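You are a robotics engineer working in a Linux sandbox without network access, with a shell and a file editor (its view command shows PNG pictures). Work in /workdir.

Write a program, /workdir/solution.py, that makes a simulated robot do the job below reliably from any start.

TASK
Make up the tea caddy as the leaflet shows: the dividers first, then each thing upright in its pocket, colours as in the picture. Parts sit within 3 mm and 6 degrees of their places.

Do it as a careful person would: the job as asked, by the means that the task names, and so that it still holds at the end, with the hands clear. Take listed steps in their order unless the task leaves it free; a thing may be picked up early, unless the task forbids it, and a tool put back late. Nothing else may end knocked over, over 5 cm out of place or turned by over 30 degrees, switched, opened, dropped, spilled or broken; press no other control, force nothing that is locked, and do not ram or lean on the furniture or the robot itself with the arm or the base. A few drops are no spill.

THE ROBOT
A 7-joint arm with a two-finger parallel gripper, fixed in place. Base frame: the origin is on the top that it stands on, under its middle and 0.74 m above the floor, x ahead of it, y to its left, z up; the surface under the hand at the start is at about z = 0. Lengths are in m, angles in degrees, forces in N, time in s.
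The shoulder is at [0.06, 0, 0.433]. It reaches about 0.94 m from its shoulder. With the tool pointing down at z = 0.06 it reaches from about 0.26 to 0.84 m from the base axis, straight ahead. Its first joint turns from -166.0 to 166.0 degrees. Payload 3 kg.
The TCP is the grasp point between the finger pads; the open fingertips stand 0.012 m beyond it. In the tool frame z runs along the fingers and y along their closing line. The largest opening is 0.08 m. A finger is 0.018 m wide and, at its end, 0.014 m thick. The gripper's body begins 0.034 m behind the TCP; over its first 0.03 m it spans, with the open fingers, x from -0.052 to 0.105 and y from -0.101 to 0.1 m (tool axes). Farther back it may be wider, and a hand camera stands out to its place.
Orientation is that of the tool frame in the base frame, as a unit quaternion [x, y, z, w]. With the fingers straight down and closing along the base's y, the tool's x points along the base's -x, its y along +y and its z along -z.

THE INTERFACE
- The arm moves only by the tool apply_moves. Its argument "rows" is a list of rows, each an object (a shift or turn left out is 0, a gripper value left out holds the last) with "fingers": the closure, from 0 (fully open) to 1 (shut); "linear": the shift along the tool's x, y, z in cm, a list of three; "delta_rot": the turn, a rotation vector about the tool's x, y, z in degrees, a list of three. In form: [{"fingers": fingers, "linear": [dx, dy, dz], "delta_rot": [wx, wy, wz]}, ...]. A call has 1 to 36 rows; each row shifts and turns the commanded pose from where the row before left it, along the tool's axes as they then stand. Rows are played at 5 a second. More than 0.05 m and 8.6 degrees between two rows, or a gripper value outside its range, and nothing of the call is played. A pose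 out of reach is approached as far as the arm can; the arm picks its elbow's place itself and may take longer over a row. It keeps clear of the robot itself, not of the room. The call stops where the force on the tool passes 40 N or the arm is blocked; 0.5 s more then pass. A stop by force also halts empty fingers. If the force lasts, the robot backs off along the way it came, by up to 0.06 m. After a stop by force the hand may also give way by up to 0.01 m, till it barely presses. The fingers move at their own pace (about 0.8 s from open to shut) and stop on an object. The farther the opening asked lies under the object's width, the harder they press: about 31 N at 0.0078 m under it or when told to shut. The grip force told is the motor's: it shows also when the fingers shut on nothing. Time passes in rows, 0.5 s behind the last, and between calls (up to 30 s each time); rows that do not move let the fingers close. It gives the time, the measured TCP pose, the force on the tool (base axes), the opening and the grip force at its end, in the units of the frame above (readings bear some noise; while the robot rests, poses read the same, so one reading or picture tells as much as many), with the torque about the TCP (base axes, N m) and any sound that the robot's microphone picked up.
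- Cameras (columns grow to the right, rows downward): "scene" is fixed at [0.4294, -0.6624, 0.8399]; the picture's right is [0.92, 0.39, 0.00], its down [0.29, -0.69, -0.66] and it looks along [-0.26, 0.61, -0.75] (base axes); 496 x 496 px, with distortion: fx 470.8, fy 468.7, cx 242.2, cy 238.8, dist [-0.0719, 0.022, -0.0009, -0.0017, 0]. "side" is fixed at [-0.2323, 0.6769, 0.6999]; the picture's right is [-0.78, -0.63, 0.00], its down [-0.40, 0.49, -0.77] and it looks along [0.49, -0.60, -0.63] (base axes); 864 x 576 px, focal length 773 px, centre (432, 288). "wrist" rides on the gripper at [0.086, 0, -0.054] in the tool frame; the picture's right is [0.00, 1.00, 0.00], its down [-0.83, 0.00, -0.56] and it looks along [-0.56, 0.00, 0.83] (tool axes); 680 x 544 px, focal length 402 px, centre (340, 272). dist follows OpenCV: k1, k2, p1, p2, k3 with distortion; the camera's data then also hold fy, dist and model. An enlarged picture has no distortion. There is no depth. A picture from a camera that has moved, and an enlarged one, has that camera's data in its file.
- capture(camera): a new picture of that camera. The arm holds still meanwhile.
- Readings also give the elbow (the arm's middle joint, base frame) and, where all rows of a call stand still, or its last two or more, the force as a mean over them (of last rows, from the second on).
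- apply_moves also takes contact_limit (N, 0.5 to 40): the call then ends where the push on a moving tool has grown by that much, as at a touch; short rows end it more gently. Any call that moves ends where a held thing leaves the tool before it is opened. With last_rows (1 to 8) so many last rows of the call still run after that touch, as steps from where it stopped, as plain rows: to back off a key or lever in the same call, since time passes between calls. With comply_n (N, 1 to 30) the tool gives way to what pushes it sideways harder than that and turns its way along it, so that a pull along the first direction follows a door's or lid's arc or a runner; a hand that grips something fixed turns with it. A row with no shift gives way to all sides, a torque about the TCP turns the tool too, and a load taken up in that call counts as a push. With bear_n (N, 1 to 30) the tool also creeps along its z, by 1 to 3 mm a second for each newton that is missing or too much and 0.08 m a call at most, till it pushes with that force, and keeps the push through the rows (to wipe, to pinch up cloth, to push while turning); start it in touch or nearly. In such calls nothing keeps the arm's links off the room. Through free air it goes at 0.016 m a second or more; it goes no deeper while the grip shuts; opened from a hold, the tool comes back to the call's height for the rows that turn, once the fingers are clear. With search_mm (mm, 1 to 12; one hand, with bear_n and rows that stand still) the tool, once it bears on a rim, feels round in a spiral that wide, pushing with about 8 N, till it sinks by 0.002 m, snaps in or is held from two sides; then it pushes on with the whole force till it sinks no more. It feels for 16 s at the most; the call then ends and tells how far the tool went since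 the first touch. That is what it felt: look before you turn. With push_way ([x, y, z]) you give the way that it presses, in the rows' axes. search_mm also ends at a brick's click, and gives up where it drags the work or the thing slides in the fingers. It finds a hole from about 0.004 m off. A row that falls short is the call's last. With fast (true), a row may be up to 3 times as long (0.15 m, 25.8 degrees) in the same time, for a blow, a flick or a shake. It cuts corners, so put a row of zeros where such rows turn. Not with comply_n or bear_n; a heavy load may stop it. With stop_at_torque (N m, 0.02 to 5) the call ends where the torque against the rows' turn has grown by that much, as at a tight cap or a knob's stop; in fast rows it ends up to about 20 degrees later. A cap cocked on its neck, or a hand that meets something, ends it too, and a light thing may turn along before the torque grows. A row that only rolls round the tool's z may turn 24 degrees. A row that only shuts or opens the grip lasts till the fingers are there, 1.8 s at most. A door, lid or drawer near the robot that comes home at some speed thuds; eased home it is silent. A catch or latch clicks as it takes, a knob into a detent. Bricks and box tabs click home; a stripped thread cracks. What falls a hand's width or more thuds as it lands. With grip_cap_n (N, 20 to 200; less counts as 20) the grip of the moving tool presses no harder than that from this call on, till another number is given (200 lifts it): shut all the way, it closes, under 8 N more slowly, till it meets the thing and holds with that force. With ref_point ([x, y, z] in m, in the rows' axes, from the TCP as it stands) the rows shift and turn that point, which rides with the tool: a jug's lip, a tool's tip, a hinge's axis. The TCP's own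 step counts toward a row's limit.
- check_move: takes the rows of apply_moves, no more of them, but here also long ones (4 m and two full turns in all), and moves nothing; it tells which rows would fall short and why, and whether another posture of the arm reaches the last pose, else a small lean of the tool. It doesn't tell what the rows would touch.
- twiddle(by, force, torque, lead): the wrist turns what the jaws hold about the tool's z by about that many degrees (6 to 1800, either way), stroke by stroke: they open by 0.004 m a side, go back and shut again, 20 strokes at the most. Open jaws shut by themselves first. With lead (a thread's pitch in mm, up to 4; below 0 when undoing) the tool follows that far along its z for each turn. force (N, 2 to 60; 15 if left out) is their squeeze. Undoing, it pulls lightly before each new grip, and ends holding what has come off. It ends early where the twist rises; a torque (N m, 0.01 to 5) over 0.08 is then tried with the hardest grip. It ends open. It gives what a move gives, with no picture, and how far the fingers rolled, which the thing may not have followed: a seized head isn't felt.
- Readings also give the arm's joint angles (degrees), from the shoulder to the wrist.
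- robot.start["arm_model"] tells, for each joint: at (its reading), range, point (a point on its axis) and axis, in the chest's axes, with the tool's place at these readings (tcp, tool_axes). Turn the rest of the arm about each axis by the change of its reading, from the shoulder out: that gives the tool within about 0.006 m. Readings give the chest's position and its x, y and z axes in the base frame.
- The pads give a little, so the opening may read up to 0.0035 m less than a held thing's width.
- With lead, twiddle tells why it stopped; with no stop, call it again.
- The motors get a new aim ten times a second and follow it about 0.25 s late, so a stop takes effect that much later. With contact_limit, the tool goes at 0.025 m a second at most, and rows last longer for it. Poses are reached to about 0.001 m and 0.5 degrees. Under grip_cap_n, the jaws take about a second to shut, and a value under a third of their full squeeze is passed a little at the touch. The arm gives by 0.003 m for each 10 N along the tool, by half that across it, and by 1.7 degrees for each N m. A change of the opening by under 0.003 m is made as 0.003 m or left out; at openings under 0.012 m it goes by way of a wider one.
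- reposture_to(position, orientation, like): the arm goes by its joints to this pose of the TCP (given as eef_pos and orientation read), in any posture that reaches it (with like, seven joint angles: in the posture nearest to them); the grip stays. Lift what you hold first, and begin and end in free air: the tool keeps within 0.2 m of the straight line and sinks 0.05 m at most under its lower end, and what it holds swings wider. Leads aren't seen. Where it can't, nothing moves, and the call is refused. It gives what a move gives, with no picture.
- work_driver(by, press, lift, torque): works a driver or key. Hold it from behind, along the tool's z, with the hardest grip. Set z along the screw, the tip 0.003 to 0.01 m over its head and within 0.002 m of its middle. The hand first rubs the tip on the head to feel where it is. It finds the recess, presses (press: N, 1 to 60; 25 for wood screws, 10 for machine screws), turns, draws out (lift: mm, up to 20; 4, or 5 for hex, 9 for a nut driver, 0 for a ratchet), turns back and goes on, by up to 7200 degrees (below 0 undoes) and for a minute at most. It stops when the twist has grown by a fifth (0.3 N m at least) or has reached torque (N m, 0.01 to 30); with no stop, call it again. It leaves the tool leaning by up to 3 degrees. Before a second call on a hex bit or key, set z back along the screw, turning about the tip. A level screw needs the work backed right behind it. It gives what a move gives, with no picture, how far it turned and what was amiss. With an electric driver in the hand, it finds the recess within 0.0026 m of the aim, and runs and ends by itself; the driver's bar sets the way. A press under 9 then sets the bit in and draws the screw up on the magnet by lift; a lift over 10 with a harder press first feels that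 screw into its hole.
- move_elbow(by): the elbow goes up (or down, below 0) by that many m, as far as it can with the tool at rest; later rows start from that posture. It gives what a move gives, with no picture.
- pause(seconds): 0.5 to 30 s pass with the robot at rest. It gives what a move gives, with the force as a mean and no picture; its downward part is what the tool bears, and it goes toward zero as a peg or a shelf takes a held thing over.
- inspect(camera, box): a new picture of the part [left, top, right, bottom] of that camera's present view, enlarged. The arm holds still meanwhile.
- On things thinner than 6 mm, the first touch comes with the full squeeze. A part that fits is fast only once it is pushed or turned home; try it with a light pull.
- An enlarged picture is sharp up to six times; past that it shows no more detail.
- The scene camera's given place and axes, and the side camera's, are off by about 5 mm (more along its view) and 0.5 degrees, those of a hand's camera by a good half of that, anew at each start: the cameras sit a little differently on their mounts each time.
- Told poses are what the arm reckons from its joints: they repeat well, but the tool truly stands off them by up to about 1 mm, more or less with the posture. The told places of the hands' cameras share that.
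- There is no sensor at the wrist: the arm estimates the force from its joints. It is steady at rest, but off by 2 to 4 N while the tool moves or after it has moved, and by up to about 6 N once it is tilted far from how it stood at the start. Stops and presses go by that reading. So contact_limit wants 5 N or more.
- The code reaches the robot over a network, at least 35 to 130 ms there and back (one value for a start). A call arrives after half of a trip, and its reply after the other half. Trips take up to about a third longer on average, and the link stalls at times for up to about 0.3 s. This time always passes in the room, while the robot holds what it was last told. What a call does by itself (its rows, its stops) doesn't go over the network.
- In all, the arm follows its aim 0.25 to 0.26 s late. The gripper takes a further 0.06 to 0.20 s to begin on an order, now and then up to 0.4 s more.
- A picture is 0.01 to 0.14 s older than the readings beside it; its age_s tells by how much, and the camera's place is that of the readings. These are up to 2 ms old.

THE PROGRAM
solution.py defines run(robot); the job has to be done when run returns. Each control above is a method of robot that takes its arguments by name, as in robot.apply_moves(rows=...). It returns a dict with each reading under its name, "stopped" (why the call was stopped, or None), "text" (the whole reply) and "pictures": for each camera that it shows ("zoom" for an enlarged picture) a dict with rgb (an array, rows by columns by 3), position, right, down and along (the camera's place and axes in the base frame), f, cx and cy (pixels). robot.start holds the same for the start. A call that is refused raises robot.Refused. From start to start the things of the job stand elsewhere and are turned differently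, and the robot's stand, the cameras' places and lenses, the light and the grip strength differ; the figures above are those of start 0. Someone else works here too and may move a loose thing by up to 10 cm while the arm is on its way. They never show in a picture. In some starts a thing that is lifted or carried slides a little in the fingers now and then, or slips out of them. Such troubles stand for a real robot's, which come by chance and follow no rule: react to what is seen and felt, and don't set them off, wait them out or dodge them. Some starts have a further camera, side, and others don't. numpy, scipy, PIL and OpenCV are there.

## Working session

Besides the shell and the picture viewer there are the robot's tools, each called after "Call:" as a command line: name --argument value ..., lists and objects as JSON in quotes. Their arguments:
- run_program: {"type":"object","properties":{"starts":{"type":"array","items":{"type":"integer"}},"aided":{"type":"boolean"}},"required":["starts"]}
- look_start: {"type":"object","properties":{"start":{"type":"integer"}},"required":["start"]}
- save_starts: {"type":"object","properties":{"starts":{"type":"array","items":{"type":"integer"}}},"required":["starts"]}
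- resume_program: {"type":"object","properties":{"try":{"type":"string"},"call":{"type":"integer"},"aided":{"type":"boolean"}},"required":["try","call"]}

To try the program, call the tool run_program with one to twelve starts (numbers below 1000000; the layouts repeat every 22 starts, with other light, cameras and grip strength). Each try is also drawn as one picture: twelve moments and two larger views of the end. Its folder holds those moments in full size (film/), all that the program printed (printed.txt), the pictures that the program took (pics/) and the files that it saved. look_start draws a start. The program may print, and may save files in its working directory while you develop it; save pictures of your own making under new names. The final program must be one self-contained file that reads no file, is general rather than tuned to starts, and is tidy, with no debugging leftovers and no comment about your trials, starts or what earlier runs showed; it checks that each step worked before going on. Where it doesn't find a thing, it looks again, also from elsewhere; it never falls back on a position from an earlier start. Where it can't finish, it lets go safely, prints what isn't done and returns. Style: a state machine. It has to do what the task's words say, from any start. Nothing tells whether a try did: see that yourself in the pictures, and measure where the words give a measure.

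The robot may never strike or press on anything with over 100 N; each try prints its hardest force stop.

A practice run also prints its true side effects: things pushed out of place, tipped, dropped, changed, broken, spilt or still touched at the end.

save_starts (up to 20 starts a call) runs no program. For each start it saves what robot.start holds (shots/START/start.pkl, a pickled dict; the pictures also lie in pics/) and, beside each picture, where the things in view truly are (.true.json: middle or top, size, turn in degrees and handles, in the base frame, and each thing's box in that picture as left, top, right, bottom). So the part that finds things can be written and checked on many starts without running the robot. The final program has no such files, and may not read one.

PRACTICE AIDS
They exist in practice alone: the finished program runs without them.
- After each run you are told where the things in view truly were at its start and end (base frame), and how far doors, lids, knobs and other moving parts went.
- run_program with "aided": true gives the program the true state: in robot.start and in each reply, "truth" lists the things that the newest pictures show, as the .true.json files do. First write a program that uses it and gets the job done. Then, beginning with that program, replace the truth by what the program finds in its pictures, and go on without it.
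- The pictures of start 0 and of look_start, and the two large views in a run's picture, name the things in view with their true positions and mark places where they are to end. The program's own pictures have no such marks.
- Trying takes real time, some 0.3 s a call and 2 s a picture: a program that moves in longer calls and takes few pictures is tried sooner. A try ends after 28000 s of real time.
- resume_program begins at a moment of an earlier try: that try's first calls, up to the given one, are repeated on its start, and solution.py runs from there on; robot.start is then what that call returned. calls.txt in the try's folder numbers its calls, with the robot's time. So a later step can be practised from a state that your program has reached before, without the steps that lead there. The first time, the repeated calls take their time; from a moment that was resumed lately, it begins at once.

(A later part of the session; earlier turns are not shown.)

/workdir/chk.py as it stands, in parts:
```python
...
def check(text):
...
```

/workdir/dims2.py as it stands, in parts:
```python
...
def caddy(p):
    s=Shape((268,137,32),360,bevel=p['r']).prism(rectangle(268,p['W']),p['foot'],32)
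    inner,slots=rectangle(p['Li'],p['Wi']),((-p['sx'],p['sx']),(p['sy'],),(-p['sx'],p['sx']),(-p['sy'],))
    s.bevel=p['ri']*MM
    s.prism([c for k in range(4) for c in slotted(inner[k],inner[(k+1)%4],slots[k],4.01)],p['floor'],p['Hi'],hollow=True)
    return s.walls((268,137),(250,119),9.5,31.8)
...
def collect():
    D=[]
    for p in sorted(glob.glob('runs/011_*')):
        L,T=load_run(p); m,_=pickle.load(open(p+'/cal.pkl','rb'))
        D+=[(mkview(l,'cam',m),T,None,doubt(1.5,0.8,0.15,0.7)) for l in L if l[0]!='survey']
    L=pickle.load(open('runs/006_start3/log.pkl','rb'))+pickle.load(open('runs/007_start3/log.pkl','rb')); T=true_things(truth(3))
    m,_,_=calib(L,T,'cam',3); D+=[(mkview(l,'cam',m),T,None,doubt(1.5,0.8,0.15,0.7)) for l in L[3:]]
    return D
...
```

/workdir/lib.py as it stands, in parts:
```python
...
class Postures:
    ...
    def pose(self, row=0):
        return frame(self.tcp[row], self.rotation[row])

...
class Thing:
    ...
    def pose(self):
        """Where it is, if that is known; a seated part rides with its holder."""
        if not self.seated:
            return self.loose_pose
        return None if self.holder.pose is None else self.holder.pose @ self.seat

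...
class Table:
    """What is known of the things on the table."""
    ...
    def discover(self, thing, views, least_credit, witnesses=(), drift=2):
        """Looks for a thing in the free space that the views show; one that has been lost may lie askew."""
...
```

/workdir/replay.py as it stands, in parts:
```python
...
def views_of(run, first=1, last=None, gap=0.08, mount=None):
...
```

View /workdir/v/m.png

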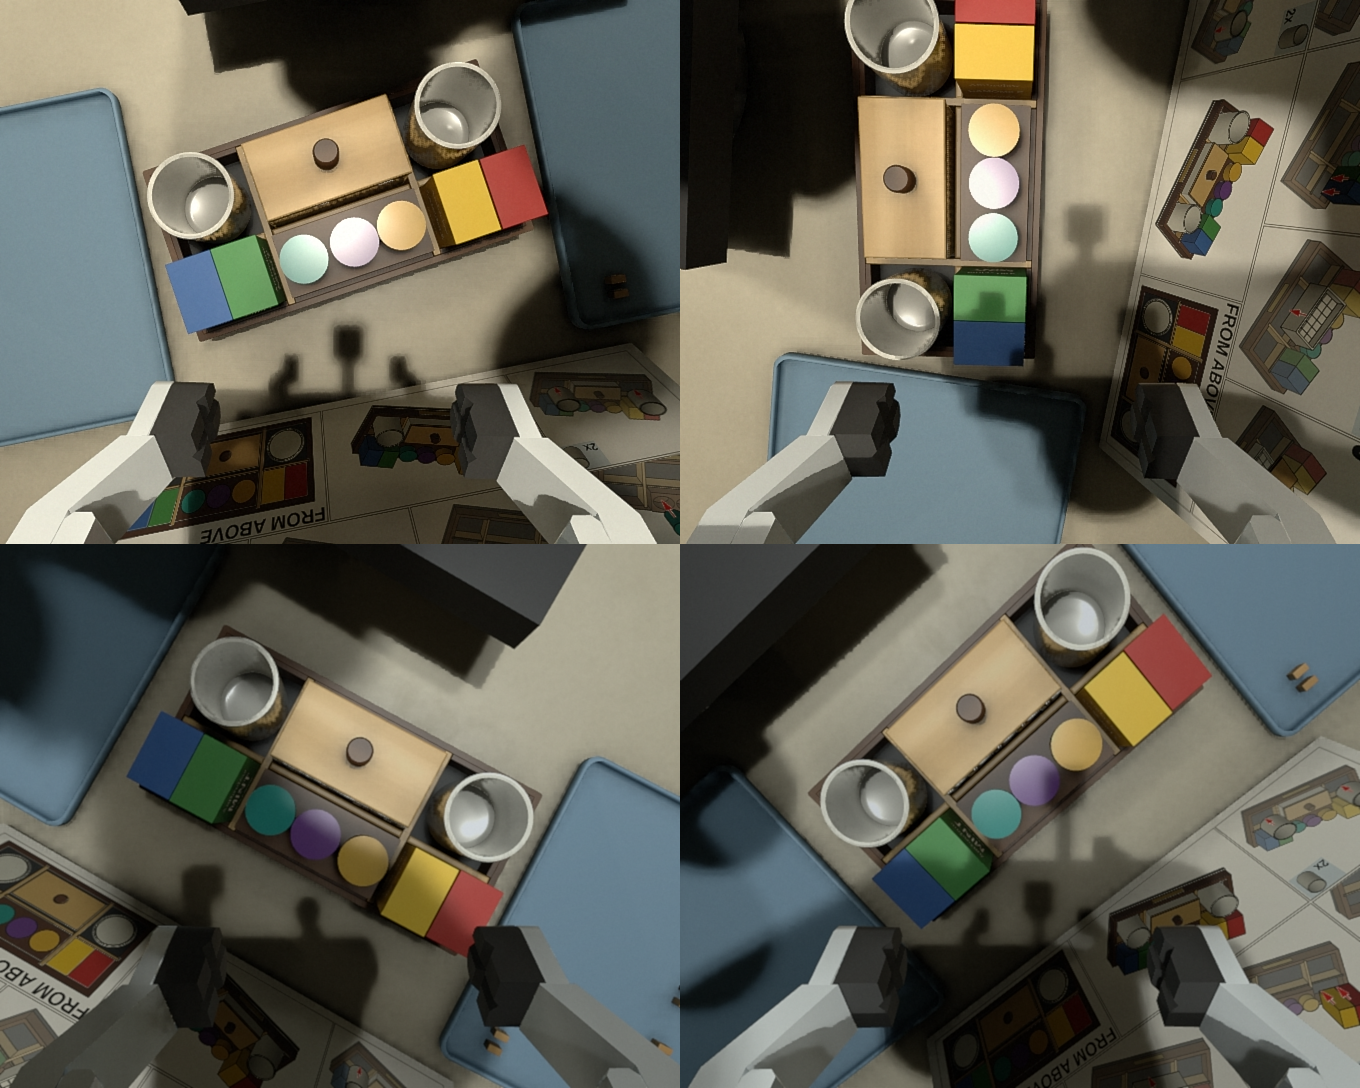

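Call:
run_program --starts '[511,512,513,514,515,516,517,518,519,520,521]'

```text
start 511: the program ran to its end; ended at 618 s after 461 calls; force stops 0; side effects: none; picture: runs/049_start511/film.png
truly, at the start (base frame, m): tea caddy middle [0.262, 0.106, 0.016], turned -86.0 degrees; long divider middle [0.39, 0.405, 0.015], turned -90.0 degrees; sugar pot lid middle [0.31, 0.335, 0.018], turned -90.0 degrees; short divider middle [0.34, 0.47, 0.015], turned -90.0 degrees; short divider middle [0.29, 0.47, 0.015], turned -90.0 degrees; purple coffee pod middle [0.294, -0.307, 0.02], turned -5.0 degrees; gold coffee pod middle [0.123, -0.25, 0.016], turned 85.0 degrees; teal coffee pod middle [0.195, -0.303, 0.02], turned -80.0 degrees; sugar pot middle [0.21, 0.335, 0.024], turned -90.0 degrees; pod block middle [0.21, 0.467, 0.021], turned -90.0 degrees; tea cup middle [0.273, -0.12, 0.035], turned -90.0 degrees; tea cup middle [0.273, -0.21, 0.035], turned -90.0 degrees; mint tea carton middle [0.37, -0.301, 0.036], turned -90.0 degrees; breakfast tea carton middle [0.352, -0.235, 0.036], turned 67.0 degrees; camomile tea carton middle [0.37, -0.109, 0.036], turned -90.0 degrees; jasmine tea carton middle [0.37, -0.173, 0.036], turned -90.0 degrees
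truly, at the end (base frame, m): tea caddy middle [0.301, 0.109, 0.016], turned -86.0 degrees; long divider middle [0.309, 0.11, 0.021], turned -86.0 degrees; sugar pot lid middle [0.275, 0.107, 0.057], turned -86.0 degrees; short divider middle [0.297, 0.167, 0.021], turned 4.0 degrees; short divider middle [0.306, 0.051, 0.021], turned 4.0 degrees; purple coffee pod middle [0.336, 0.111, 0.044], turned 45.0 degrees; gold coffee pod middle [0.334, 0.146, 0.044], turned 165.0 degrees; teal coffee pod middle [0.34, 0.076, 0.044], turned 117.0 degrees; sugar pot middle [0.275, 0.107, 0.03], turned -86.0 degrees; pod block middle [0.336, 0.111, 0.027], turned -86.0 degrees; tea cup middle [0.266, 0.2, 0.041], turned -91.0 degrees; tea cup middle [0.281, 0.015, 0.041], turned -11.0 degrees; mint tea carton middle [0.341, 0.035, 0.042], turned -86.0 degrees; breakfast tea carton middle [0.328, 0.219, 0.042], turned 94.0 degrees; camomile tea carton middle [0.33, 0.188, 0.042], turned -86.0 degrees; jasmine tea carton middle [0.344, 0.004, 0.042], turned 94.0 degrees
The tea caddy is made up.

start 512: the program ran to its end; ended at 693 s after 502 calls; force stops 0; side effects: none; picture: runs/049_start512/film.png
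truly, at the start (base frame, m): tea caddy middle [0.261, -0.252, 0.016], turned -92.0 degrees; long divider middle [0.39, 0.055, 0.015], turned -90.0 degrees; sugar pot lid middle [0.31, -0.015, 0.018], turned -90.0 degrees; short divider middle [0.34, 0.12, 0.015], turned -90.0 degrees; short divider middle [0.29, 0.12, 0.015], turned -90.0 degrees; purple coffee pod middle [0.19, -0.555, 0.02], turned -90.0 degrees; gold coffee pod middle [0.19, -0.655, 0.02], turned -90.0 degrees; teal coffee pod middle [0.118, -0.678, 0.016], turned 148.0 degrees; sugar pot middle [0.21, -0.015, 0.024], turned -90.0 degrees; pod block middle [0.21, 0.117, 0.021], turned -90.0 degrees; tea cup middle [0.229, -0.449, 0.035], turned 92.0 degrees; tea cup middle [0.273, -0.56, 0.035], turned -90.0 degrees; mint tea carton middle [0.347, -0.644, 0.036], turned 22.0 degrees; breakfast tea carton middle [0.257, -0.629, 0.036], turned 69.0 degrees; camomile tea carton middle [0.37, -0.459, 0.036], turned -90.0 degrees; jasmine tea carton middle [0.37, -0.523, 0.036], turned -90.0 degrees
truly, at the end (base frame, m): tea caddy middle [0.214, -0.233, 0.016], turned -93.0 degrees; long divider middle [0.221, -0.233, 0.021], turned -93.0 degrees; sugar pot lid middle [0.187, -0.23, 0.057], turned -94.0 degrees; short divider middle [0.218, -0.174, 0.021], turned -4.0 degrees; short divider middle [0.21, -0.29, 0.021], turned -3.0 degrees; purple coffee pod middle [0.249, -0.235, 0.044], turned -18.0 degrees; gold coffee pod middle [0.25, -0.199, 0.044], turned 176.0 degrees; teal coffee pod middle [0.246, -0.271, 0.044], turned 100.0 degrees; sugar pot middle [0.186, -0.23, 0.03], turned 86.0 degrees; pod block middle [0.248, -0.234, 0.027], turned 87.0 degrees; tea cup middle [0.192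, -0.138, 0.041], turned -46.0 degrees; tea cup middle [0.181, -0.323, 0.041], turned -94.0 degrees; mint tea carton middle [0.245, -0.31, 0.042], turned -94.0 degrees; breakfast tea carton middle [0.256, -0.126, 0.042], turned -94.0 degrees; camomile tea carton middle [0.253, -0.157, 0.042], turned 87.0 degrees; jasmine tea carton middle [0.242, -0.343, 0.042], turned -93.0 degrees
caddy: not where it was
The tea caddy is made up.

start 513: the program ran to its end; ended at 624 s after 458 calls; force stops 0; side effects: none; picture: runs/049_start513/film.png
truly, at the start (base frame, m): tea caddy middle [0.284, 0.155, 0.016], turned -92.0 degrees; long divider middle [0.39, 0.455, 0.015], turned -90.0 degrees; sugar pot lid middle [0.31, 0.385, 0.018], turned -90.0 degrees; short divider middle [0.34, 0.52, 0.015], turned -90.0 degrees; short divider middle [0.29, 0.52, 0.015], turned -90.0 degrees; purple coffee pod middle [0.11, -0.262, 0.016], turned 129.0 degrees; gold coffee pod middle [0.317, -0.251, 0.02], turned 66.0 degrees; teal coffee pod middle [0.111, -0.169, 0.016], turned 44.0 degrees; sugar pot middle [0.21, 0.385, 0.024], turned -90.0 degrees; pod block middle [0.21, 0.517, 0.021], turned -90.0 degrees; tea cup middle [0.255, -0.066, 0.035], turned -175.0 degrees; tea cup middle [0.273, -0.16, 0.035], turned -90.0 degrees; mint tea carton middle [0.385, -0.257, 0.036], turned 31.0 degrees; breakfast tea carton middle [0.248, -0.244, 0.036], turned -98.0 degrees; camomile tea carton middle [0.37, -0.059, 0.036], turned -90.0 degrees; jasmine tea carton middle [0.37, -0.123, 0.036], turned -90.0 degrees
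truly, at the end (base frame, m): tea caddy middle [0.284, 0.155, 0.016], turned -92.0 degrees; long divider middle [0.291, 0.155, 0.021], turned 88.0 degrees; sugar pot lid middle [0.256, 0.157, 0.057], turned -93.0 degrees; short divider middle [0.282, 0.098, 0.021], turned -2.0 degrees; short divider middle [0.285, 0.213, 0.021], turned -2.0 degrees; purple coffee pod middle [0.319, 0.154, 0.044], turned -83.0 degrees; gold coffee pod middle [0.32, 0.19, 0.044], turned -147.0 degrees; teal coffee pod middle [0.318, 0.118, 0.044], turned 57.0 degrees; sugar pot middle [0.257, 0.156, 0.03], turned -92.0 degrees; pod block middle [0.319, 0.154, 0.027], turned -92.0 degrees; tea cup middle [0.259, 0.249, 0.041], turned -13.0 degrees; tea cup middle [0.253, 0.064, 0.041], turned 163.0 degrees; mint tea carton middle [0.316, 0.079, 0.042], turned -92.0 degrees; breakfast tea carton middle [0.322, 0.262, 0.042], turned -92.0 degrees; camomile tea carton middle [0.321, 0.23, 0.042], turned -92.0 degrees; jasmine tea carton middle [0.315, 0.046, 0.042], turned -92.0 degrees
The tea caddy is made up.

start 514: the program ran to its end; ended at 647 s after 487 calls; force stops 0; side effects: none; picture: runs/049_start514/film.png
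truly, at the start (base frame, m): tea caddy middle [0.298, 0.151, 0.016], turned -94.0 degrees; long divider middle [0.39, 0.455, 0.015], turned -90.0 degrees; sugar pot lid middle [0.31, 0.385, 0.018], turned -90.0 degrees; short divider middle [0.34, 0.52, 0.015], turned -90.0 degrees; short divider middle [0.29, 0.52, 0.015], turned -90.0 degrees; purple coffee pod middle [0.177, -0.171, 0.02], turned 104.0 degrees; gold coffee pod middle [0.239, -0.266, 0.02], turned 85.0 degrees; teal coffee pod middle [0.114, -0.167, 0.016], turned -36.0 degrees; sugar pot middle [0.21, 0.385, 0.024], turned -90.0 degrees; pod block middle [0.21, 0.517, 0.021], turned -90.0 degrees; tea cup middle [0.273, -0.07, 0.035], turned -90.0 degrees; tea cup middle [0.273, -0.16, 0.035], turned -90.0 degrees; mint tea carton middle [0.29, -0.258, 0.036], turned 10.0 degrees; breakfast tea carton middle [0.358, -0.266, 0.036], turned 179.0 degrees; camomile tea carton middle [0.37, -0.059, 0.036], turned -90.0 degrees; jasmine tea carton middle [0.37, -0.123, 0.036], turned -90.0 degrees
truly, at the end (base frame, m): tea caddy middle [0.298, 0.151, 0.016], turned -94.0 degrees; long divider middle [0.305, 0.15, 0.021], turned -94.0 degrees; sugar pot lid middle [0.271, 0.152, 0.057], turned -94.0 degrees; short divider middle [0.294, 0.093, 0.021], turned -4.0 degrees; short divider middle [0.302, 0.209, 0.021], turned -5.0 degrees; purple coffee pod middle [0.332, 0.149, 0.044], turned 174.0 degrees; gold coffee pod middle [0.336, 0.184, 0.044], turned 156.0 degrees; teal coffee pod middle [0.33, 0.114, 0.044], turned -25.0 degrees; sugar pot middle [0.272, 0.152, 0.03], turned -95.0 degrees; pod block middle [0.333, 0.148, 0.027], turned -94.0 degrees; tea cup middle [0.277, 0.245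, 0.041], turned 26.0 degrees; tea cup middle [0.263, 0.061, 0.041], turned -20.0 degrees; mint tea carton middle [0.327, 0.072, 0.042], turned 86.0 degrees; breakfast tea carton middle [0.34, 0.257, 0.042], turned 86.0 degrees; camomile tea carton middle [0.338, 0.224, 0.042], turned 85.0 degrees; jasmine tea carton middle [0.324, 0.041, 0.042], turned -94.0 degrees
red carton: it did not come up
The tea caddy is made up.

start 515: the program ran to its end; ended at 649 s after 464 calls; force stops 0; side effects: none; picture: runs/049_start515/film.png
truly, at the start (base frame, m): tea caddy middle [0.315, -0.056, 0.016], turned 81.0 degrees; long divider middle [0.381, 0.274, 0.015], turned -87.0 degrees; sugar pot lid middle [0.305, 0.2, 0.018], turned -87.0 degrees; short divider middle [0.327, 0.336, 0.015], turned -87.0 degrees; short divider middle [0.277, 0.333, 0.015], turned -87.0 degrees; purple coffee pod middle [0.112, -0.423, 0.016], turned -156.0 degrees; gold coffee pod middle [0.298, -0.438, 0.02], turned 92.0 degrees; teal coffee pod middle [0.127, -0.492, 0.016], turned 158.0 degrees; sugar pot middle [0.205, 0.194, 0.024], turned -87.0 degrees; pod block middle [0.198, 0.326, 0.021], turned -87.0 degrees; tea cup middle [0.273, -0.27, 0.035], turned -90.0 degrees; tea cup middle [0.273, -0.36, 0.035], turned -90.0 degrees; mint tea carton middle [0.178, -0.409, 0.036], turned -14.0 degrees; breakfast tea carton middle [0.38, -0.434, 0.036], turned 159.0 degrees; camomile tea carton middle [0.37, -0.259, 0.036], turned -90.0 degrees; jasmine tea carton middle [0.37, -0.323, 0.036], turned -90.0 degrees
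truly, at the end (base frame, m): tea caddy middle [0.315, -0.056, 0.016], turned 81.0 degrees; long divider middle [0.308, -0.055, 0.021], turned -99.0 degrees; sugar pot lid middle [0.34, -0.06, 0.057], turned -99.0 degrees; short divider middle [0.306, -0.113, 0.021], turned 171.0 degrees; short divider middle [0.324, 0.001, 0.021], turned 171.0 degrees; purple coffee pod middle [0.281, -0.05, 0.044], turned -61.0 degrees; gold coffee pod middle [0.275, -0.085, 0.044], turned -7.0 degrees; teal coffee pod middle [0.287, -0.015, 0.044], turned -106.0 degrees; sugar pot middle [0.341, -0.06, 0.03], turned 80.0 degrees; pod block middle [0.281, -0.051, 0.027], turned -99.0 degrees; tea cup middle [0.327, -0.152, 0.041], turned -54.0 degrees; tea cup middle [0.356, 0.031, 0.041], turned -84.0 degrees; mint tea carton middle [0.293, 0.026, 0.042], turned -99.0 degrees; breakfast tea carton middle [0.263, -0.157, 0.042], turned 81.0 degrees; camomile tea carton middle [0.269, -0.125, 0.042], turned -99.0 degrees; jasmine tea carton middle [0.299, 0.057, 0.042], turned -99.0 degrees
The tea caddy is made up.

start 516: the program ran to its end; ended at 676 s after 487 calls; force stops 0; side effects: none; picture: runs/049_start516/film.png
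truly, at the start (base frame, m): tea caddy middle [0.308, 0.143, 0.016], turned 95.0 degrees; long divider middle [0.389, 0.472, 0.015], turned -89.0 degrees; sugar pot lid middle [0.31, 0.4, 0.018], turned -89.0 degrees; short divider middle [0.337, 0.536, 0.015], turned -89.0 degrees; short divider middle [0.287, 0.535, 0.015], turned -89.0 degrees; purple coffee pod middle [0.19, -0.155, 0.02], turned -90.0 degrees; gold coffee pod middle [0.123, -0.268, 0.016], turned -127.0 degrees; teal coffee pod middle [0.111, -0.204, 0.016], turned -138.0 degrees; sugar pot middle [0.21, 0.397, 0.024], turned -89.0 degrees; pod block middle [0.207, 0.529, 0.021], turned -89.0 degrees; tea cup middle [0.273, -0.07, 0.035], turned -90.0 degrees; tea cup middle [0.251, -0.162, 0.035], turned -90.0 degrees; mint tea carton middle [0.3, -0.257, 0.036], turned -79.0 degrees; breakfast tea carton middle [0.37, -0.187, 0.036], turned -90.0 degrees; camomile tea carton middle [0.37, -0.059, 0.036], turned -90.0 degrees; jasmine tea carton middle [0.37, -0.123, 0.036], turned -90.0 degrees
truly, at the end (base frame, m): tea caddy middle [0.308, 0.143, 0.016], turned 95.0 degrees; long divider middle [0.301, 0.142, 0.021], turned -85.0 degrees; sugar pot lid middle [0.335, 0.145, 0.057], turned -85.0 degrees; short divider middle [0.314, 0.085, 0.021], turned -176.0 degrees; short divider middle [0.304, 0.201, 0.021], turned -175.0 degrees; purple coffee pod middle [0.275, 0.139, 0.044], turned -70.0 degrees; gold coffee pod middle [0.278, 0.105, 0.044], turned -3.0 degrees; teal coffee pod middle [0.272, 0.175, 0.044], turned -44.0 degrees; sugar pot middle [0.334, 0.145, 0.03], turned -85.0 degrees; pod block middle [0.275, 0.14, 0.027], turned 95.0 degrees; tea cup middle [0.342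, 0.053, 0.041], turned -26.0 degrees; tea cup middle [0.328, 0.237, 0.041], turned 139.0 degrees; mint tea carton middle [0.268, 0.218, 0.042], turned 95.0 degrees; breakfast tea carton middle [0.283, 0.033, 0.042], turned -86.0 degrees; camomile tea carton middle [0.28, 0.064, 0.042], turned -86.0 degrees; jasmine tea carton middle [0.265, 0.249, 0.042], turned 95.0 degrees
The tea caddy is made up.

start 517: the program ran to its end; ended at 609 s after 454 calls; force stops 0; side effects: none; picture: runs/049_start517/film.png
truly, at the start (base frame, m): tea caddy middle [0.305, 0.045, 0.016], turned -98.0 degrees; long divider middle [0.384, 0.379, 0.015], turned -88.0 degrees; sugar pot lid middle [0.306, 0.306, 0.018], turned -88.0 degrees; short divider middle [0.332, 0.442, 0.015], turned -88.0 degrees; short divider middle [0.282, 0.44, 0.015], turned -88.0 degrees; purple coffee pod middle [0.11, -0.387, 0.016], turned 54.0 degrees; gold coffee pod middle [0.19, -0.318, 0.02], turned -81.0 degrees; teal coffee pod middle [0.125, -0.253, 0.016], turned 102.0 degrees; sugar pot middle [0.206, 0.303, 0.024], turned -88.0 degrees; pod block middle [0.202, 0.435, 0.021], turned -88.0 degrees; tea cup middle [0.241, -0.166, 0.035], turned 64.0 degrees; tea cup middle [0.273, -0.26, 0.035], turned -90.0 degrees; mint tea carton middle [0.264, -0.372, 0.036], turned 85.0 degrees; breakfast tea carton middle [0.334, -0.334, 0.036], turned 176.0 degrees; camomile tea carton middle [0.37, -0.159, 0.036], turned -90.0 degrees; jasmine tea carton middle [0.37, -0.223, 0.036], turned -90.0 degrees
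truly, at the end (base frame, m): tea caddy middle [0.305, 0.045, 0.016], turned -98.0 degrees; long divider middle [0.312, 0.044, 0.021], turned -98.0 degrees; sugar pot lid middle [0.279, 0.049, 0.057], turned -98.0 degrees; short divider middle [0.297, -0.012, 0.021], turned -8.0 degrees; short divider middle [0.313, 0.102, 0.021], turned -8.0 degrees; purple coffee pod middle [0.34, 0.04, 0.044], turned -164.0 degrees; gold coffee pod middle [0.345, 0.075, 0.044], turned 16.0 degrees; teal coffee pod middle [0.336, 0.004, 0.044], turned 169.0 degrees; sugar pot middle [0.279, 0.049, 0.03], turned -98.0 degrees; pod block middle [0.34, 0.04, 0.027], turned -98.0 degrees; tea cup middle [0.29, 0.141, 0.041], turned -168.0 degrees; tea cup middle [0.265, -0.043, 0.041], turned -158.0 degrees; mint tea carton middle [0.329, -0.035, 0.042], turned 82.0 degrees; breakfast tea carton middle [0.354, 0.148, 0.042], turned -98.0 degrees; camomile tea carton middle [0.349, 0.116, 0.042], turned -97.0 degrees; jasmine tea carton middle [0.325, -0.068, 0.042], turned -98.0 degrees
The tea caddy is made up.

start 518: the program ran to its end; ended at 622 s after 460 calls; force stops 0; side effects: none; picture: runs/049_start518/film.png
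truly, at the start (base frame, m): tea caddy middle [0.303, 0.165, 0.016], turned -90.0 degrees; long divider middle [0.39, 0.455, 0.015], turned -90.0 degrees; sugar pot lid middle [0.31, 0.385, 0.018], turned -90.0 degrees; short divider middle [0.34, 0.52, 0.015], turned -90.0 degrees; short divider middle [0.29, 0.52, 0.015], turned -90.0 degrees; purple coffee pod middle [0.29, -0.265, 0.02], turned -64.0 degrees; gold coffee pod middle [0.123, -0.258, 0.016], turned -150.0 degrees; teal coffee pod middle [0.213, -0.192, 0.02], turned -2.0 degrees; sugar pot middle [0.21, 0.385, 0.024], turned -90.0 degrees; pod block middle [0.21, 0.517, 0.021], turned -90.0 degrees; tea cup middle [0.273, -0.07, 0.035], turned -90.0 degrees; tea cup middle [0.273, -0.16, 0.035], turned -90.0 degrees; mint tea carton middle [0.207, -0.269, 0.036], turned -81.0 degrees; breakfast tea carton middle [0.381, -0.191, 0.036], turned -160.0 degrees; camomile tea carton middle [0.37, -0.059, 0.036], turned -90.0 degrees; jasmine tea carton middle [0.37, -0.123, 0.036], turned -90.0 degrees
truly, at the end (base frame, m): tea caddy middle [0.303, 0.165, 0.016], turned -90.0 degrees; long divider middle [0.311, 0.165, 0.021], turned -90.0 degrees; sugar pot lid middle [0.277, 0.165, 0.057], turned -90.0 degrees; short divider middle [0.303, 0.107, 0.021], turned 0.0 degrees; short divider middle [0.303, 0.223, 0.021], turned 0.0 degrees; purple coffee pod middle [0.339, 0.165, 0.044], turned 41.0 degrees; gold coffee pod middle [0.339, 0.201, 0.044], turned -89.0 degrees; teal coffee pod middle [0.338, 0.129, 0.044], turned 102.0 degrees; sugar pot middle [0.277, 0.166, 0.03], turned -90.0 degrees; pod block middle [0.339, 0.165, 0.027], turned -90.0 degrees; tea cup middle [0.276, 0.258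, 0.041], turned 30.0 degrees; tea cup middle [0.275, 0.073, 0.041], turned -30.0 degrees; mint tea carton middle [0.338, 0.089, 0.042], turned 90.0 degrees; breakfast tea carton middle [0.338, 0.274, 0.042], turned -90.0 degrees; camomile tea carton middle [0.339, 0.242, 0.042], turned 90.0 degrees; jasmine tea carton middle [0.338, 0.057, 0.042], turned -90.0 degrees
The tea caddy is made up.

start 519: the program ran to its end; ended at 626 s after 475 calls; force stops 0; side effects: none; picture: runs/049_start519/film.png
truly, at the start (base frame, m): tea caddy middle [0.319, 0.156, 0.016], turned -86.0 degrees; long divider middle [0.39, 0.455, 0.015], turned -90.0 degrees; sugar pot lid middle [0.31, 0.385, 0.018], turned -90.0 degrees; short divider middle [0.34, 0.52, 0.015], turned -90.0 degrees; short divider middle [0.29, 0.52, 0.015], turned -90.0 degrees; purple coffee pod middle [0.278, -0.226, 0.02], turned -149.0 degrees; gold coffee pod middle [0.19, -0.255, 0.02], turned -90.0 degrees; teal coffee pod middle [0.19, -0.205, 0.02], turned -90.0 degrees; sugar pot middle [0.21, 0.385, 0.024], turned -90.0 degrees; pod block middle [0.21, 0.517, 0.021], turned -90.0 degrees; tea cup middle [0.244, -0.051, 0.035], turned 44.0 degrees; tea cup middle [0.273, -0.16, 0.035], turned -90.0 degrees; mint tea carton middle [0.355, -0.206, 0.036], turned -98.0 degrees; breakfast tea carton middle [0.116, -0.262, 0.032], turned -70.0 degrees; camomile tea carton middle [0.37, -0.059, 0.036], turned -90.0 degrees; jasmine tea carton middle [0.37, -0.123, 0.036], turned -90.0 degrees
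truly, at the end (base frame, m): tea caddy middle [0.319, 0.156, 0.016], turned -86.0 degrees; long divider middle [0.326, 0.156, 0.021], turned -86.0 degrees; sugar pot lid middle [0.292, 0.154, 0.057], turned 94.0 degrees; short divider middle [0.315, 0.213, 0.021], turned 4.0 degrees; short divider middle [0.323, 0.098, 0.021], turned 4.0 degrees; purple coffee pod middle [0.353, 0.159, 0.044], turned -70.0 degrees; gold coffee pod middle [0.351, 0.194, 0.044], turned 110.0 degrees; teal coffee pod middle [0.356, 0.124, 0.044], turned 4.0 degrees; sugar pot middle [0.293, 0.154, 0.03], turned -86.0 degrees; pod block middle [0.353, 0.159, 0.027], turned -86.0 degrees; tea cup middle [0.286, 0.246, 0.041], turned -147.0 degrees; tea cup middle [0.299, 0.062, 0.041], turned -26.0 degrees; mint tea carton middle [0.359, 0.081, 0.042], turned -86.0 degrees; breakfast tea carton middle [0.346, 0.266, 0.042], turned -86.0 degrees; camomile tea carton middle [0.348, 0.234, 0.042], turned -86.0 degrees; jasmine tea carton middle [0.361, 0.049, 0.042], turned -86.0 degrees
pod block: not where it was
The tea caddy is made up.

start 520: the program ran to its end; ended at 656 s after 489 calls; force stops 0; side effects: none; picture: runs/049_start520/film.png
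truly, at the start (base frame, m): tea caddy middle [0.28, -0.073, 0.016], turned -130.0 degrees; long divider middle [0.598, 0.046, 0.015], turned -135.0 degrees; sugar pot lid middle [0.492, 0.035, 0.019], turned -123.0 degrees; short divider middle [0.608, 0.127, 0.015], turned -135.0 degrees; short divider middle [0.573, 0.163, 0.015], turned -135.0 degrees; purple coffee pod middle [-0.043, -0.208, 0.016], turned -131.0 degrees; gold coffee pod middle [0.035, -0.389, 0.02], turned 70.0 degrees; teal coffee pod middle [-0.002, -0.272, 0.02], turned 158.0 degrees; sugar pot middle [0.421, 0.124, 0.024], turned -135.0 degrees; pod block middle [0.514, 0.217, 0.021], turned -135.0 degrees; tea cup middle [0.144, -0.243, 0.035], turned -135.0 degrees; tea cup middle [0.093, -0.327, 0.035], turned -60.0 degrees; mint tea carton middle [0.074, -0.442, 0.036], turned -162.0 degrees; breakfast tea carton middle [0.129, -0.394, 0.036], turned -135.0 degrees; camomile tea carton middle [0.22, -0.303, 0.036], turned -135.0 degrees; jasmine tea carton middle [0.175, -0.349, 0.036], turned -135.0 degrees
truly, at the end (base frame, m): tea caddy middle [0.31, -0.097, 0.016], turned -129.0 degrees; long divider middle [0.316, -0.101, 0.021], turned -129.0 degrees; sugar pot lid middle [0.288, -0.08, 0.057], turned -129.0 degrees; short divider middle [0.274, -0.142, 0.021], turned -39.0 degrees; short divider middle [0.346, -0.052, 0.021], turned -39.0 degrees; purple coffee pod middle [0.337, -0.12, 0.044], turned -125.0 degrees; gold coffee pod middle [0.36, -0.092, 0.044], turned 180.0 degrees; teal coffee pod middle [0.314, -0.147, 0.044], turned -137.0 degrees; sugar pot middle [0.288, -0.08, 0.03], turned 51.0 degrees; pod block middle [0.337, -0.119, 0.027], turned -129.0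 degrees; tea cup middle [0.347, -0.007, 0.041], turned -69.0 degrees; tea cup middle [0.23, -0.151, 0.041], turned -70.0 degrees; mint tea carton middle [0.289, -0.178, 0.042], turned -129.0 degrees; breakfast tea carton middle [0.405, -0.034, 0.042], turned -130.0 degrees; camomile tea carton middle [0.384, -0.06, 0.042], turned -129.0 degrees; jasmine tea carton middle [0.267, -0.203, 0.042], turned -129.0 degrees
The tea caddy is made up.

start 521: the program ran to its end; ended at 652 s after 483 calls; force stops 0; side effects: none; picture: runs/049_start521/film.png
truly, at the start (base frame, m): tea caddy middle [0.295, -0.005, 0.016], turned -86.0 degrees; long divider middle [0.39, 0.305, 0.015], turned -90.0 degrees; sugar pot lid middle [0.31, 0.235, 0.018], turned -90.0 degrees; short divider middle [0.34, 0.37, 0.015], turned -90.0 degrees; short divider middle [0.29, 0.37, 0.015], turned -90.0 degrees; purple coffee pod middle [0.242, -0.396, 0.02], turned -119.0 degrees; gold coffee pod middle [0.112, -0.412, 0.016], turned -76.0 degrees; teal coffee pod middle [0.113, -0.321, 0.016], turned -176.0 degrees; sugar pot middle [0.21, 0.235, 0.024], turned -90.0 degrees; pod block middle [0.21, 0.367, 0.021], turned -90.0 degrees; tea cup middle [0.24, -0.221, 0.035], turned 97.0 degrees; tea cup middle [0.273, -0.31, 0.035], turned -90.0 degrees; mint tea carton middle [0.37, -0.401, 0.036], turned -90.0 degrees; breakfast tea carton middle [0.37, -0.337, 0.036], turned -90.0 degrees; camomile tea carton middle [0.37, -0.209, 0.036], turned -90.0 degrees; jasmine tea carton middle [0.37, -0.273, 0.036], turned -90.0 degrees
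truly, at the end (base frame, m): tea caddy middle [0.295, -0.005, 0.016], turned -86.0 degrees; long divider middle [0.303, -0.004, 0.021], turned -86.0 degrees; sugar pot lid middle [0.268, -0.006, 0.057], turned 94.0 degrees; short divider middle [0.291, 0.054, 0.021], turned 4.0 degrees; short divider middle [0.3, -0.062, 0.021], turned 4.0 degrees; purple coffee pod middle [0.331, -0.002, 0.044], turned 106.0 degrees; gold coffee pod middle [0.329, 0.033, 0.044], turned -68.0 degrees; teal coffee pod middle [0.334, -0.037, 0.044], turned -52.0 degrees; sugar pot middle [0.269, -0.007, 0.03], turned -86.0 degrees; pod block middle [0.33, -0.002, 0.027], turned -86.0 degrees; tea cup middle [0.26, 0.086, 0.041], turned -105.0 degrees; tea cup middle [0.275, -0.099, 0.041], turned -146.0 degrees; mint tea carton middle [0.336, -0.078, 0.042], turned -86.0 degrees; breakfast tea carton middle [0.322, 0.107, 0.042], turned -86.0 degrees; camomile tea carton middle [0.324, 0.075, 0.042], turned -86.0 degrees; jasmine tea carton middle [0.338, -0.109, 0.042], turned -86.0 degrees
The tea caddy is made up.
```

```bash
cd /workdir; md5sum solution.py old/final_v13.py runs/049_start521/solution.py; python3 - <<'EOF'
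from chk import check
check('''
511:301 109 16 -86;309 110 21 -86;275 107 57 -86;297 167 21 4;306 51 21 4;336 111 44 0;334 146 44 0;340 76 44 0;275 107 30 -86;336 111 27 -86;266 200 41 0;281 15 41 0;341 35 42 -86;328 219 42 94;330 188 42 -86;344 4 42 94
512:214 -233 16 -93;221 -233 21 -93;187 -230 57 -94;218 -174 21 -4;210 -290 21 -3;249 -235 44 0;250 -199 44 0;246 -271 44 0;186 -230 30 86;248 -234 27 87;192 -138 41 0;181 -323 41 0;245 -310 42 -94;256 -126 42 -94;253 -157 42 87;242 -343 42 -93
513:284 155 16 -92;291 155 21 88;256 157 57 -93;282 98 21 -2;285 213 21 -2;319 154 44 0;320 190 44 0;318 118 44 0;257 156 30 -92;319 154 27 -92;259 249 41 0;253 64 41 0;316 79 42 -92;322 262 42 -92;321 230 42 -92;315 46 42 -92
514:298 151 16 -94;305 150 21 -94;271 152 57 -94;294 93 21 -4;302 209 21 -5;332 149 44 0;336 184 44 0;330 114 44 0;272 152 30 -95;333 148 27 -94;277 245 41 0;263 61 41 0;327 72 42 86;340 257 42 86;338 224 42 85;324 41 42 -94
515:315 -56 16 81;308 -55 21 -99;340 -60 57 -99;306 -113 21 171;324 1 21 171;281 -50 44 0;275 -85 44 0;287 -15 44 0;341 -60 30 80;281 -51 27 -99;327 -152 41 0;356 31 41 0;293 26 42 -99;263 -157 42 81;269 -125 42 -99;299 57 42 -99
516:308 143 16 95;301 142 21 -85;335 145 57 -85;314 85 21 -176;304 201 21 -175;275 139 44 0;278 105 44 0;272 175 44 0;334 145 30 -85;275 140 27 95;342 53 41 0;328 237 41 0;268 218 42 95;283 33 42 -86;280 64 42 -86;265 249 42 95
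517:305 45 16 -98;312 44 21 -98;279 49 57 -98;297 -12 21 -8;313 102 21 -8;340 40 44 0;345 75 44 0;336 4 44 0;279 49 30 -98;340 40 27 -98;290 141 41 0;265 -43 41 0;329 -35 42 82;354 148 42 -98;349 116 42 -97;325 -68 42 -98
518:303 165 16 -90;311 165 21 -90;277 165 57 -90;303 107 21 0;303 223 21 0;339 165 44 0;339 201 44 0;338 129 44 0;277 166 30 -90;339 165 27 -90;276 258 41 0;275 73 41 0;338 89 42 90;338 274 42 -90;339 242 42 90;338 57 42 -90
519:319 156 16 -86;326 156 21 -86;292 154 57 94;315 213 21 4;323 98 21 4;353 159 44 0;351 194 44 0;356 124 44 0;293 154 30 -86;353 159 27 -86;286 246 41 0;299 62 41 0;359 81 42 -86;346 266 42 -86;348 234 42 -86;361 49 42 -86
520:310 -97 16 -129;316 -101 21 -129;288 -80 57 -129;274 -142 21 -39;346 -52 21 -39;337 -120 44 0;360 -92 44 0;314 -147 44 0;288 -80 30 51;337 -119 27 -129;347 -7 41 0;230 -151 41 0;289 -178 42 -129;405 -34 42 -130;384 -60 42 -129;267 -203 42 -129
521:295 -5 16 -86;303 -4 21 -86;268 -6 57 94;291 54 21 4;300 -62 21 4;331 -2 44 0;329 33 44 0;334 -37 44 0;269 -7 30 -86;330 -2 27 -86;260 86 41 0;275 -99 41 0;336 -78 42 -86;322 107 42 -86;324 75 42 -86;338 -109 42 -86
''')
EOF
python3 - <<'EOF'
import glob,cv2,json,numpy as np
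# crops of the carton near its start place, in the views that look most aslant at it
cases=[('048_start500',(0.37,-0.223,0.036),'blue'),('049_start514',(0.358,-0.266,0.036),'red')]
rows=[]
for run,p,name in cases:
    tiles=[]
    for f in sorted(glob.glob(f'runs/{run}/pics/*_wrist.png')):
        j=json.load(open(f[:-3]+'json')); d=np.array(p)-j['position']
        z=d@j['along']; n=int(f.split('/')[-1].split('_')[0])
        if z<=0.05 or np.linalg.norm(d)>0.36: continue
        u,v=j['cx']+j['f']*(d@j['right'])/z, j['cy']+j['f']*(d@j['down'])/z
        slant=np.degrees(np.arccos(-d[2]/np.linalg.norm(d)))
        if 40<u<640 and 40<v<480 and slant>22 and n>230:
            im=cv2.getRectSubPix(cv2.imread(f),(int(0.13*j['f']/z),)*2,(float(u),float(v)))
            im=cv2.resize(im,(195,195),interpolation=cv2.INTER_CUBIC); cv2.putText(im,f'{run[-3:]} #{n}',(3,14),0,0.5,(255,255,255),1); tiles.append(im)
    print(run,len(tiles)); tiles=tiles[:14]
    tiles+= [np.zeros((195,195,3),np.uint8)]*(14-len(tiles)); rows+=[np.hstack(tiles[:7]),np.hstack(tiles[7:])]
cv2.imwrite('v/loose_cartons.png',np.vstack(rows))
EOF
```

```text
f69c4e5efcb95d70488cda12a51dab75  solution.py
f69c4e5efcb95d70488cda12a51dab75  old/final_v13.py
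f69c4e5efcb95d70488cda12a51dab75  runs/049_start521/solution.py
511 places 15 worst 1.9 mm (teal) 0 deg
512 places 15 worst 1.8 mm (pot) 1 deg
513 places 15 worst 2.0 mm (mint) 1 deg
514 places 15 worst 1.5 mm (pot) 1 deg
515 places 15 worst 1.9 mm (lid) 1 deg
516 places 15 worst 2.0 mm (mint) 1 deg
517 places 15 worst 1.8 mm (teal) 1 deg
518 places 15 worst 1.6 mm (pot) 0 deg
519 places 15 worst 1.2 mm (pot) 0 deg
520 places 15 worst 1.6 mm (jasmine) 1 deg
521 places 15 worst 2.1 mm (jasmine) 0 deg
048_start500 22
049_start514 13
```

View /workdir/v/loose_cartons.png

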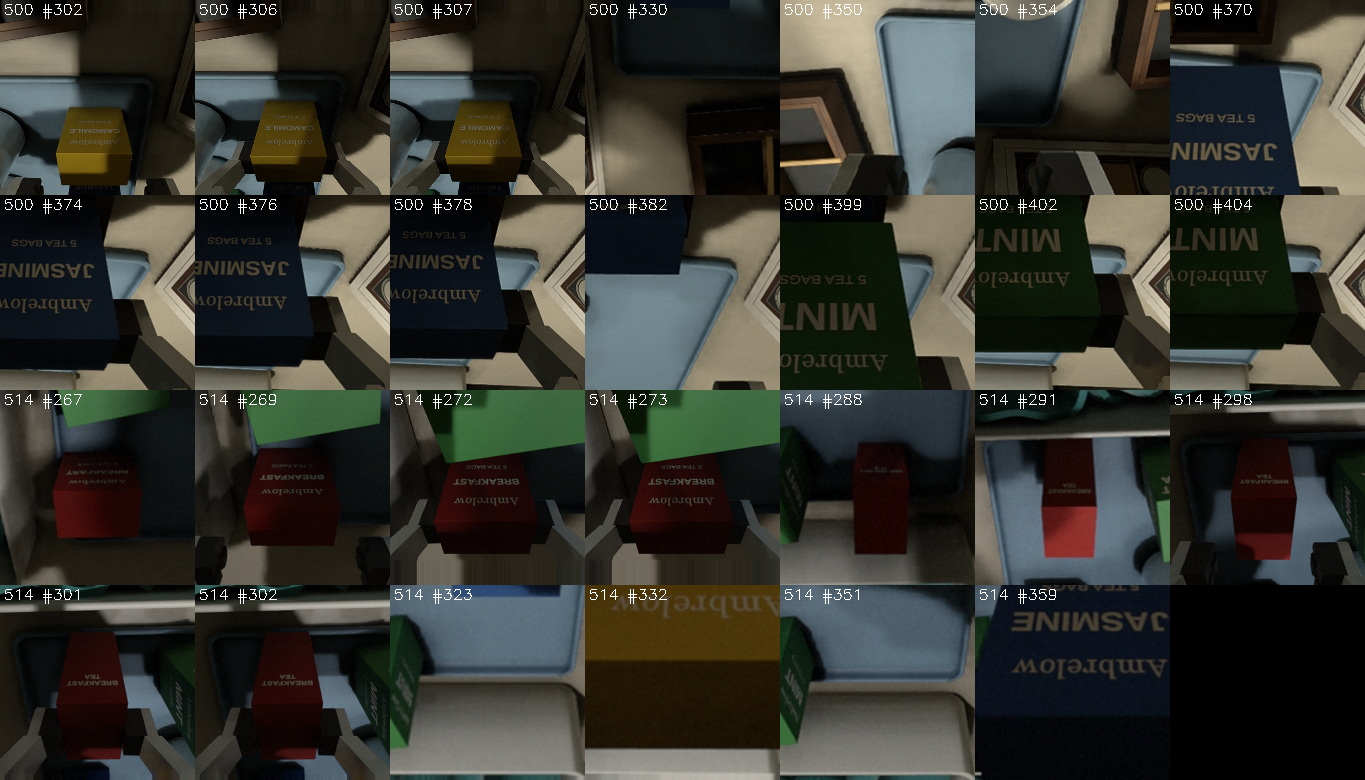

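```bash
cd /workdir; timeout 500 python3 - <<'EOF'
from replay import *
import gc, cv2
run='runs/049_start512'
fs=sorted(glob.glob(run+'/pics/*_wrist.png'))
tiles=[]
for i in range(5,22):
    v=views_of(run,i,i+1)[0]; t=Table()
    ok=t.discover(t.caddy,[v],0.15,drift=5)
    print(v.file[-13:-10],'tool',(v.tool[:3,3]*1000).round(),'caddy',(t.caddy.pose[:2,3]*1000).round() if ok else None,flush=True)
    im=cv2.resize(cv2.imread(v.file),(230,184),interpolation=cv2.INTER_AREA); cv2.putText(im,v.file[-13:-10],(3,16),0,0.6,(0,0,255),2); tiles.append(im)
    del v; gc.collect()
tiles.append(tiles[0]*0)
cv2.imwrite('v/caddy512.png',np.vstack([np.hstack(tiles[k:k+6]) for k in (0,6,12)]))
EOF
```

```text
020 tool [ 301. -210.  275.] caddy [ 261. -251.]
024 tool [ 293. -278.  267.] caddy [ 263. -250.]
027 tool [ 225. -290.  275.] caddy [ 264. -252.]
032 tool [212. 584. 407.] caddy None
036 tool [509. 356. 407.] caddy None
039 tool [ 509. -356.  408.] caddy [ 262. -250.]
043 tool [ 213. -584.  408.] caddy [ 263. -252.]
049 tool [ 326. -254.  127.] caddy None
051 tool [ 325. -254.   54.] caddy None
059 tool [ 291. -281.  327.] caddy None
062 tool [ 311. -228.  334.] caddy [ 174. -229.]
070 tool [ 239. -234.  127.] caddy None
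072 tool [ 240. -234.   55.] caddy None
080 tool [ 280. -237.  126.] caddy None
084 tool [391.  55. 117.] caddy None
087 tool [391.  55.  49.] caddy None
090 tool [391.  56.  25.] caddy None
```

View /workdir/v/caddy512.png

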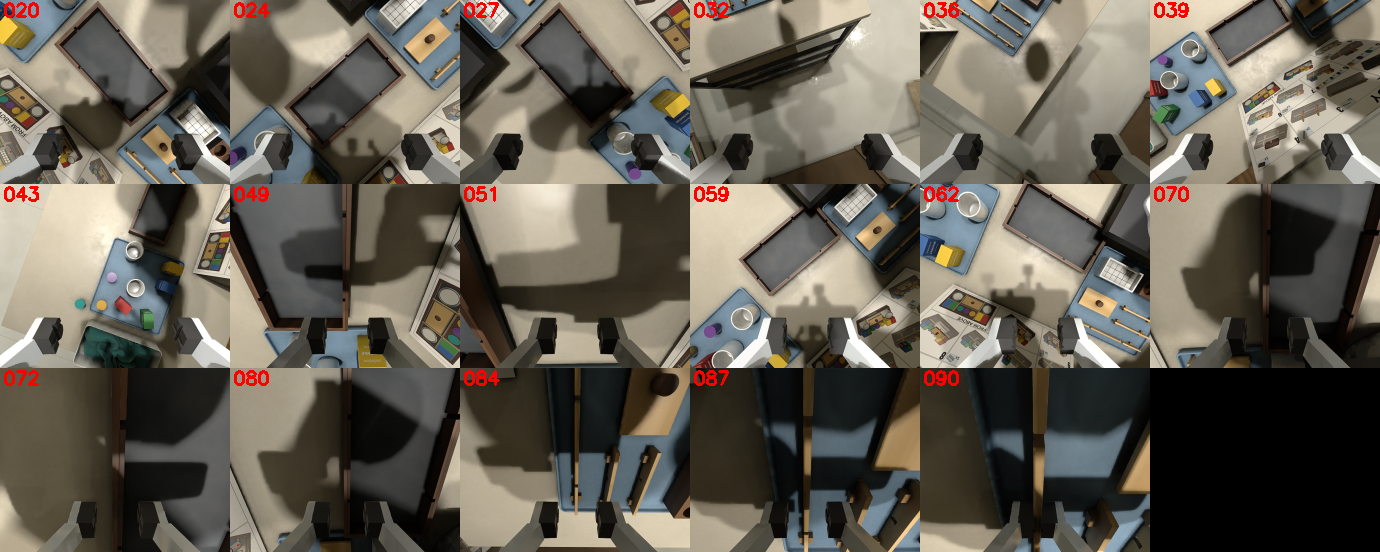

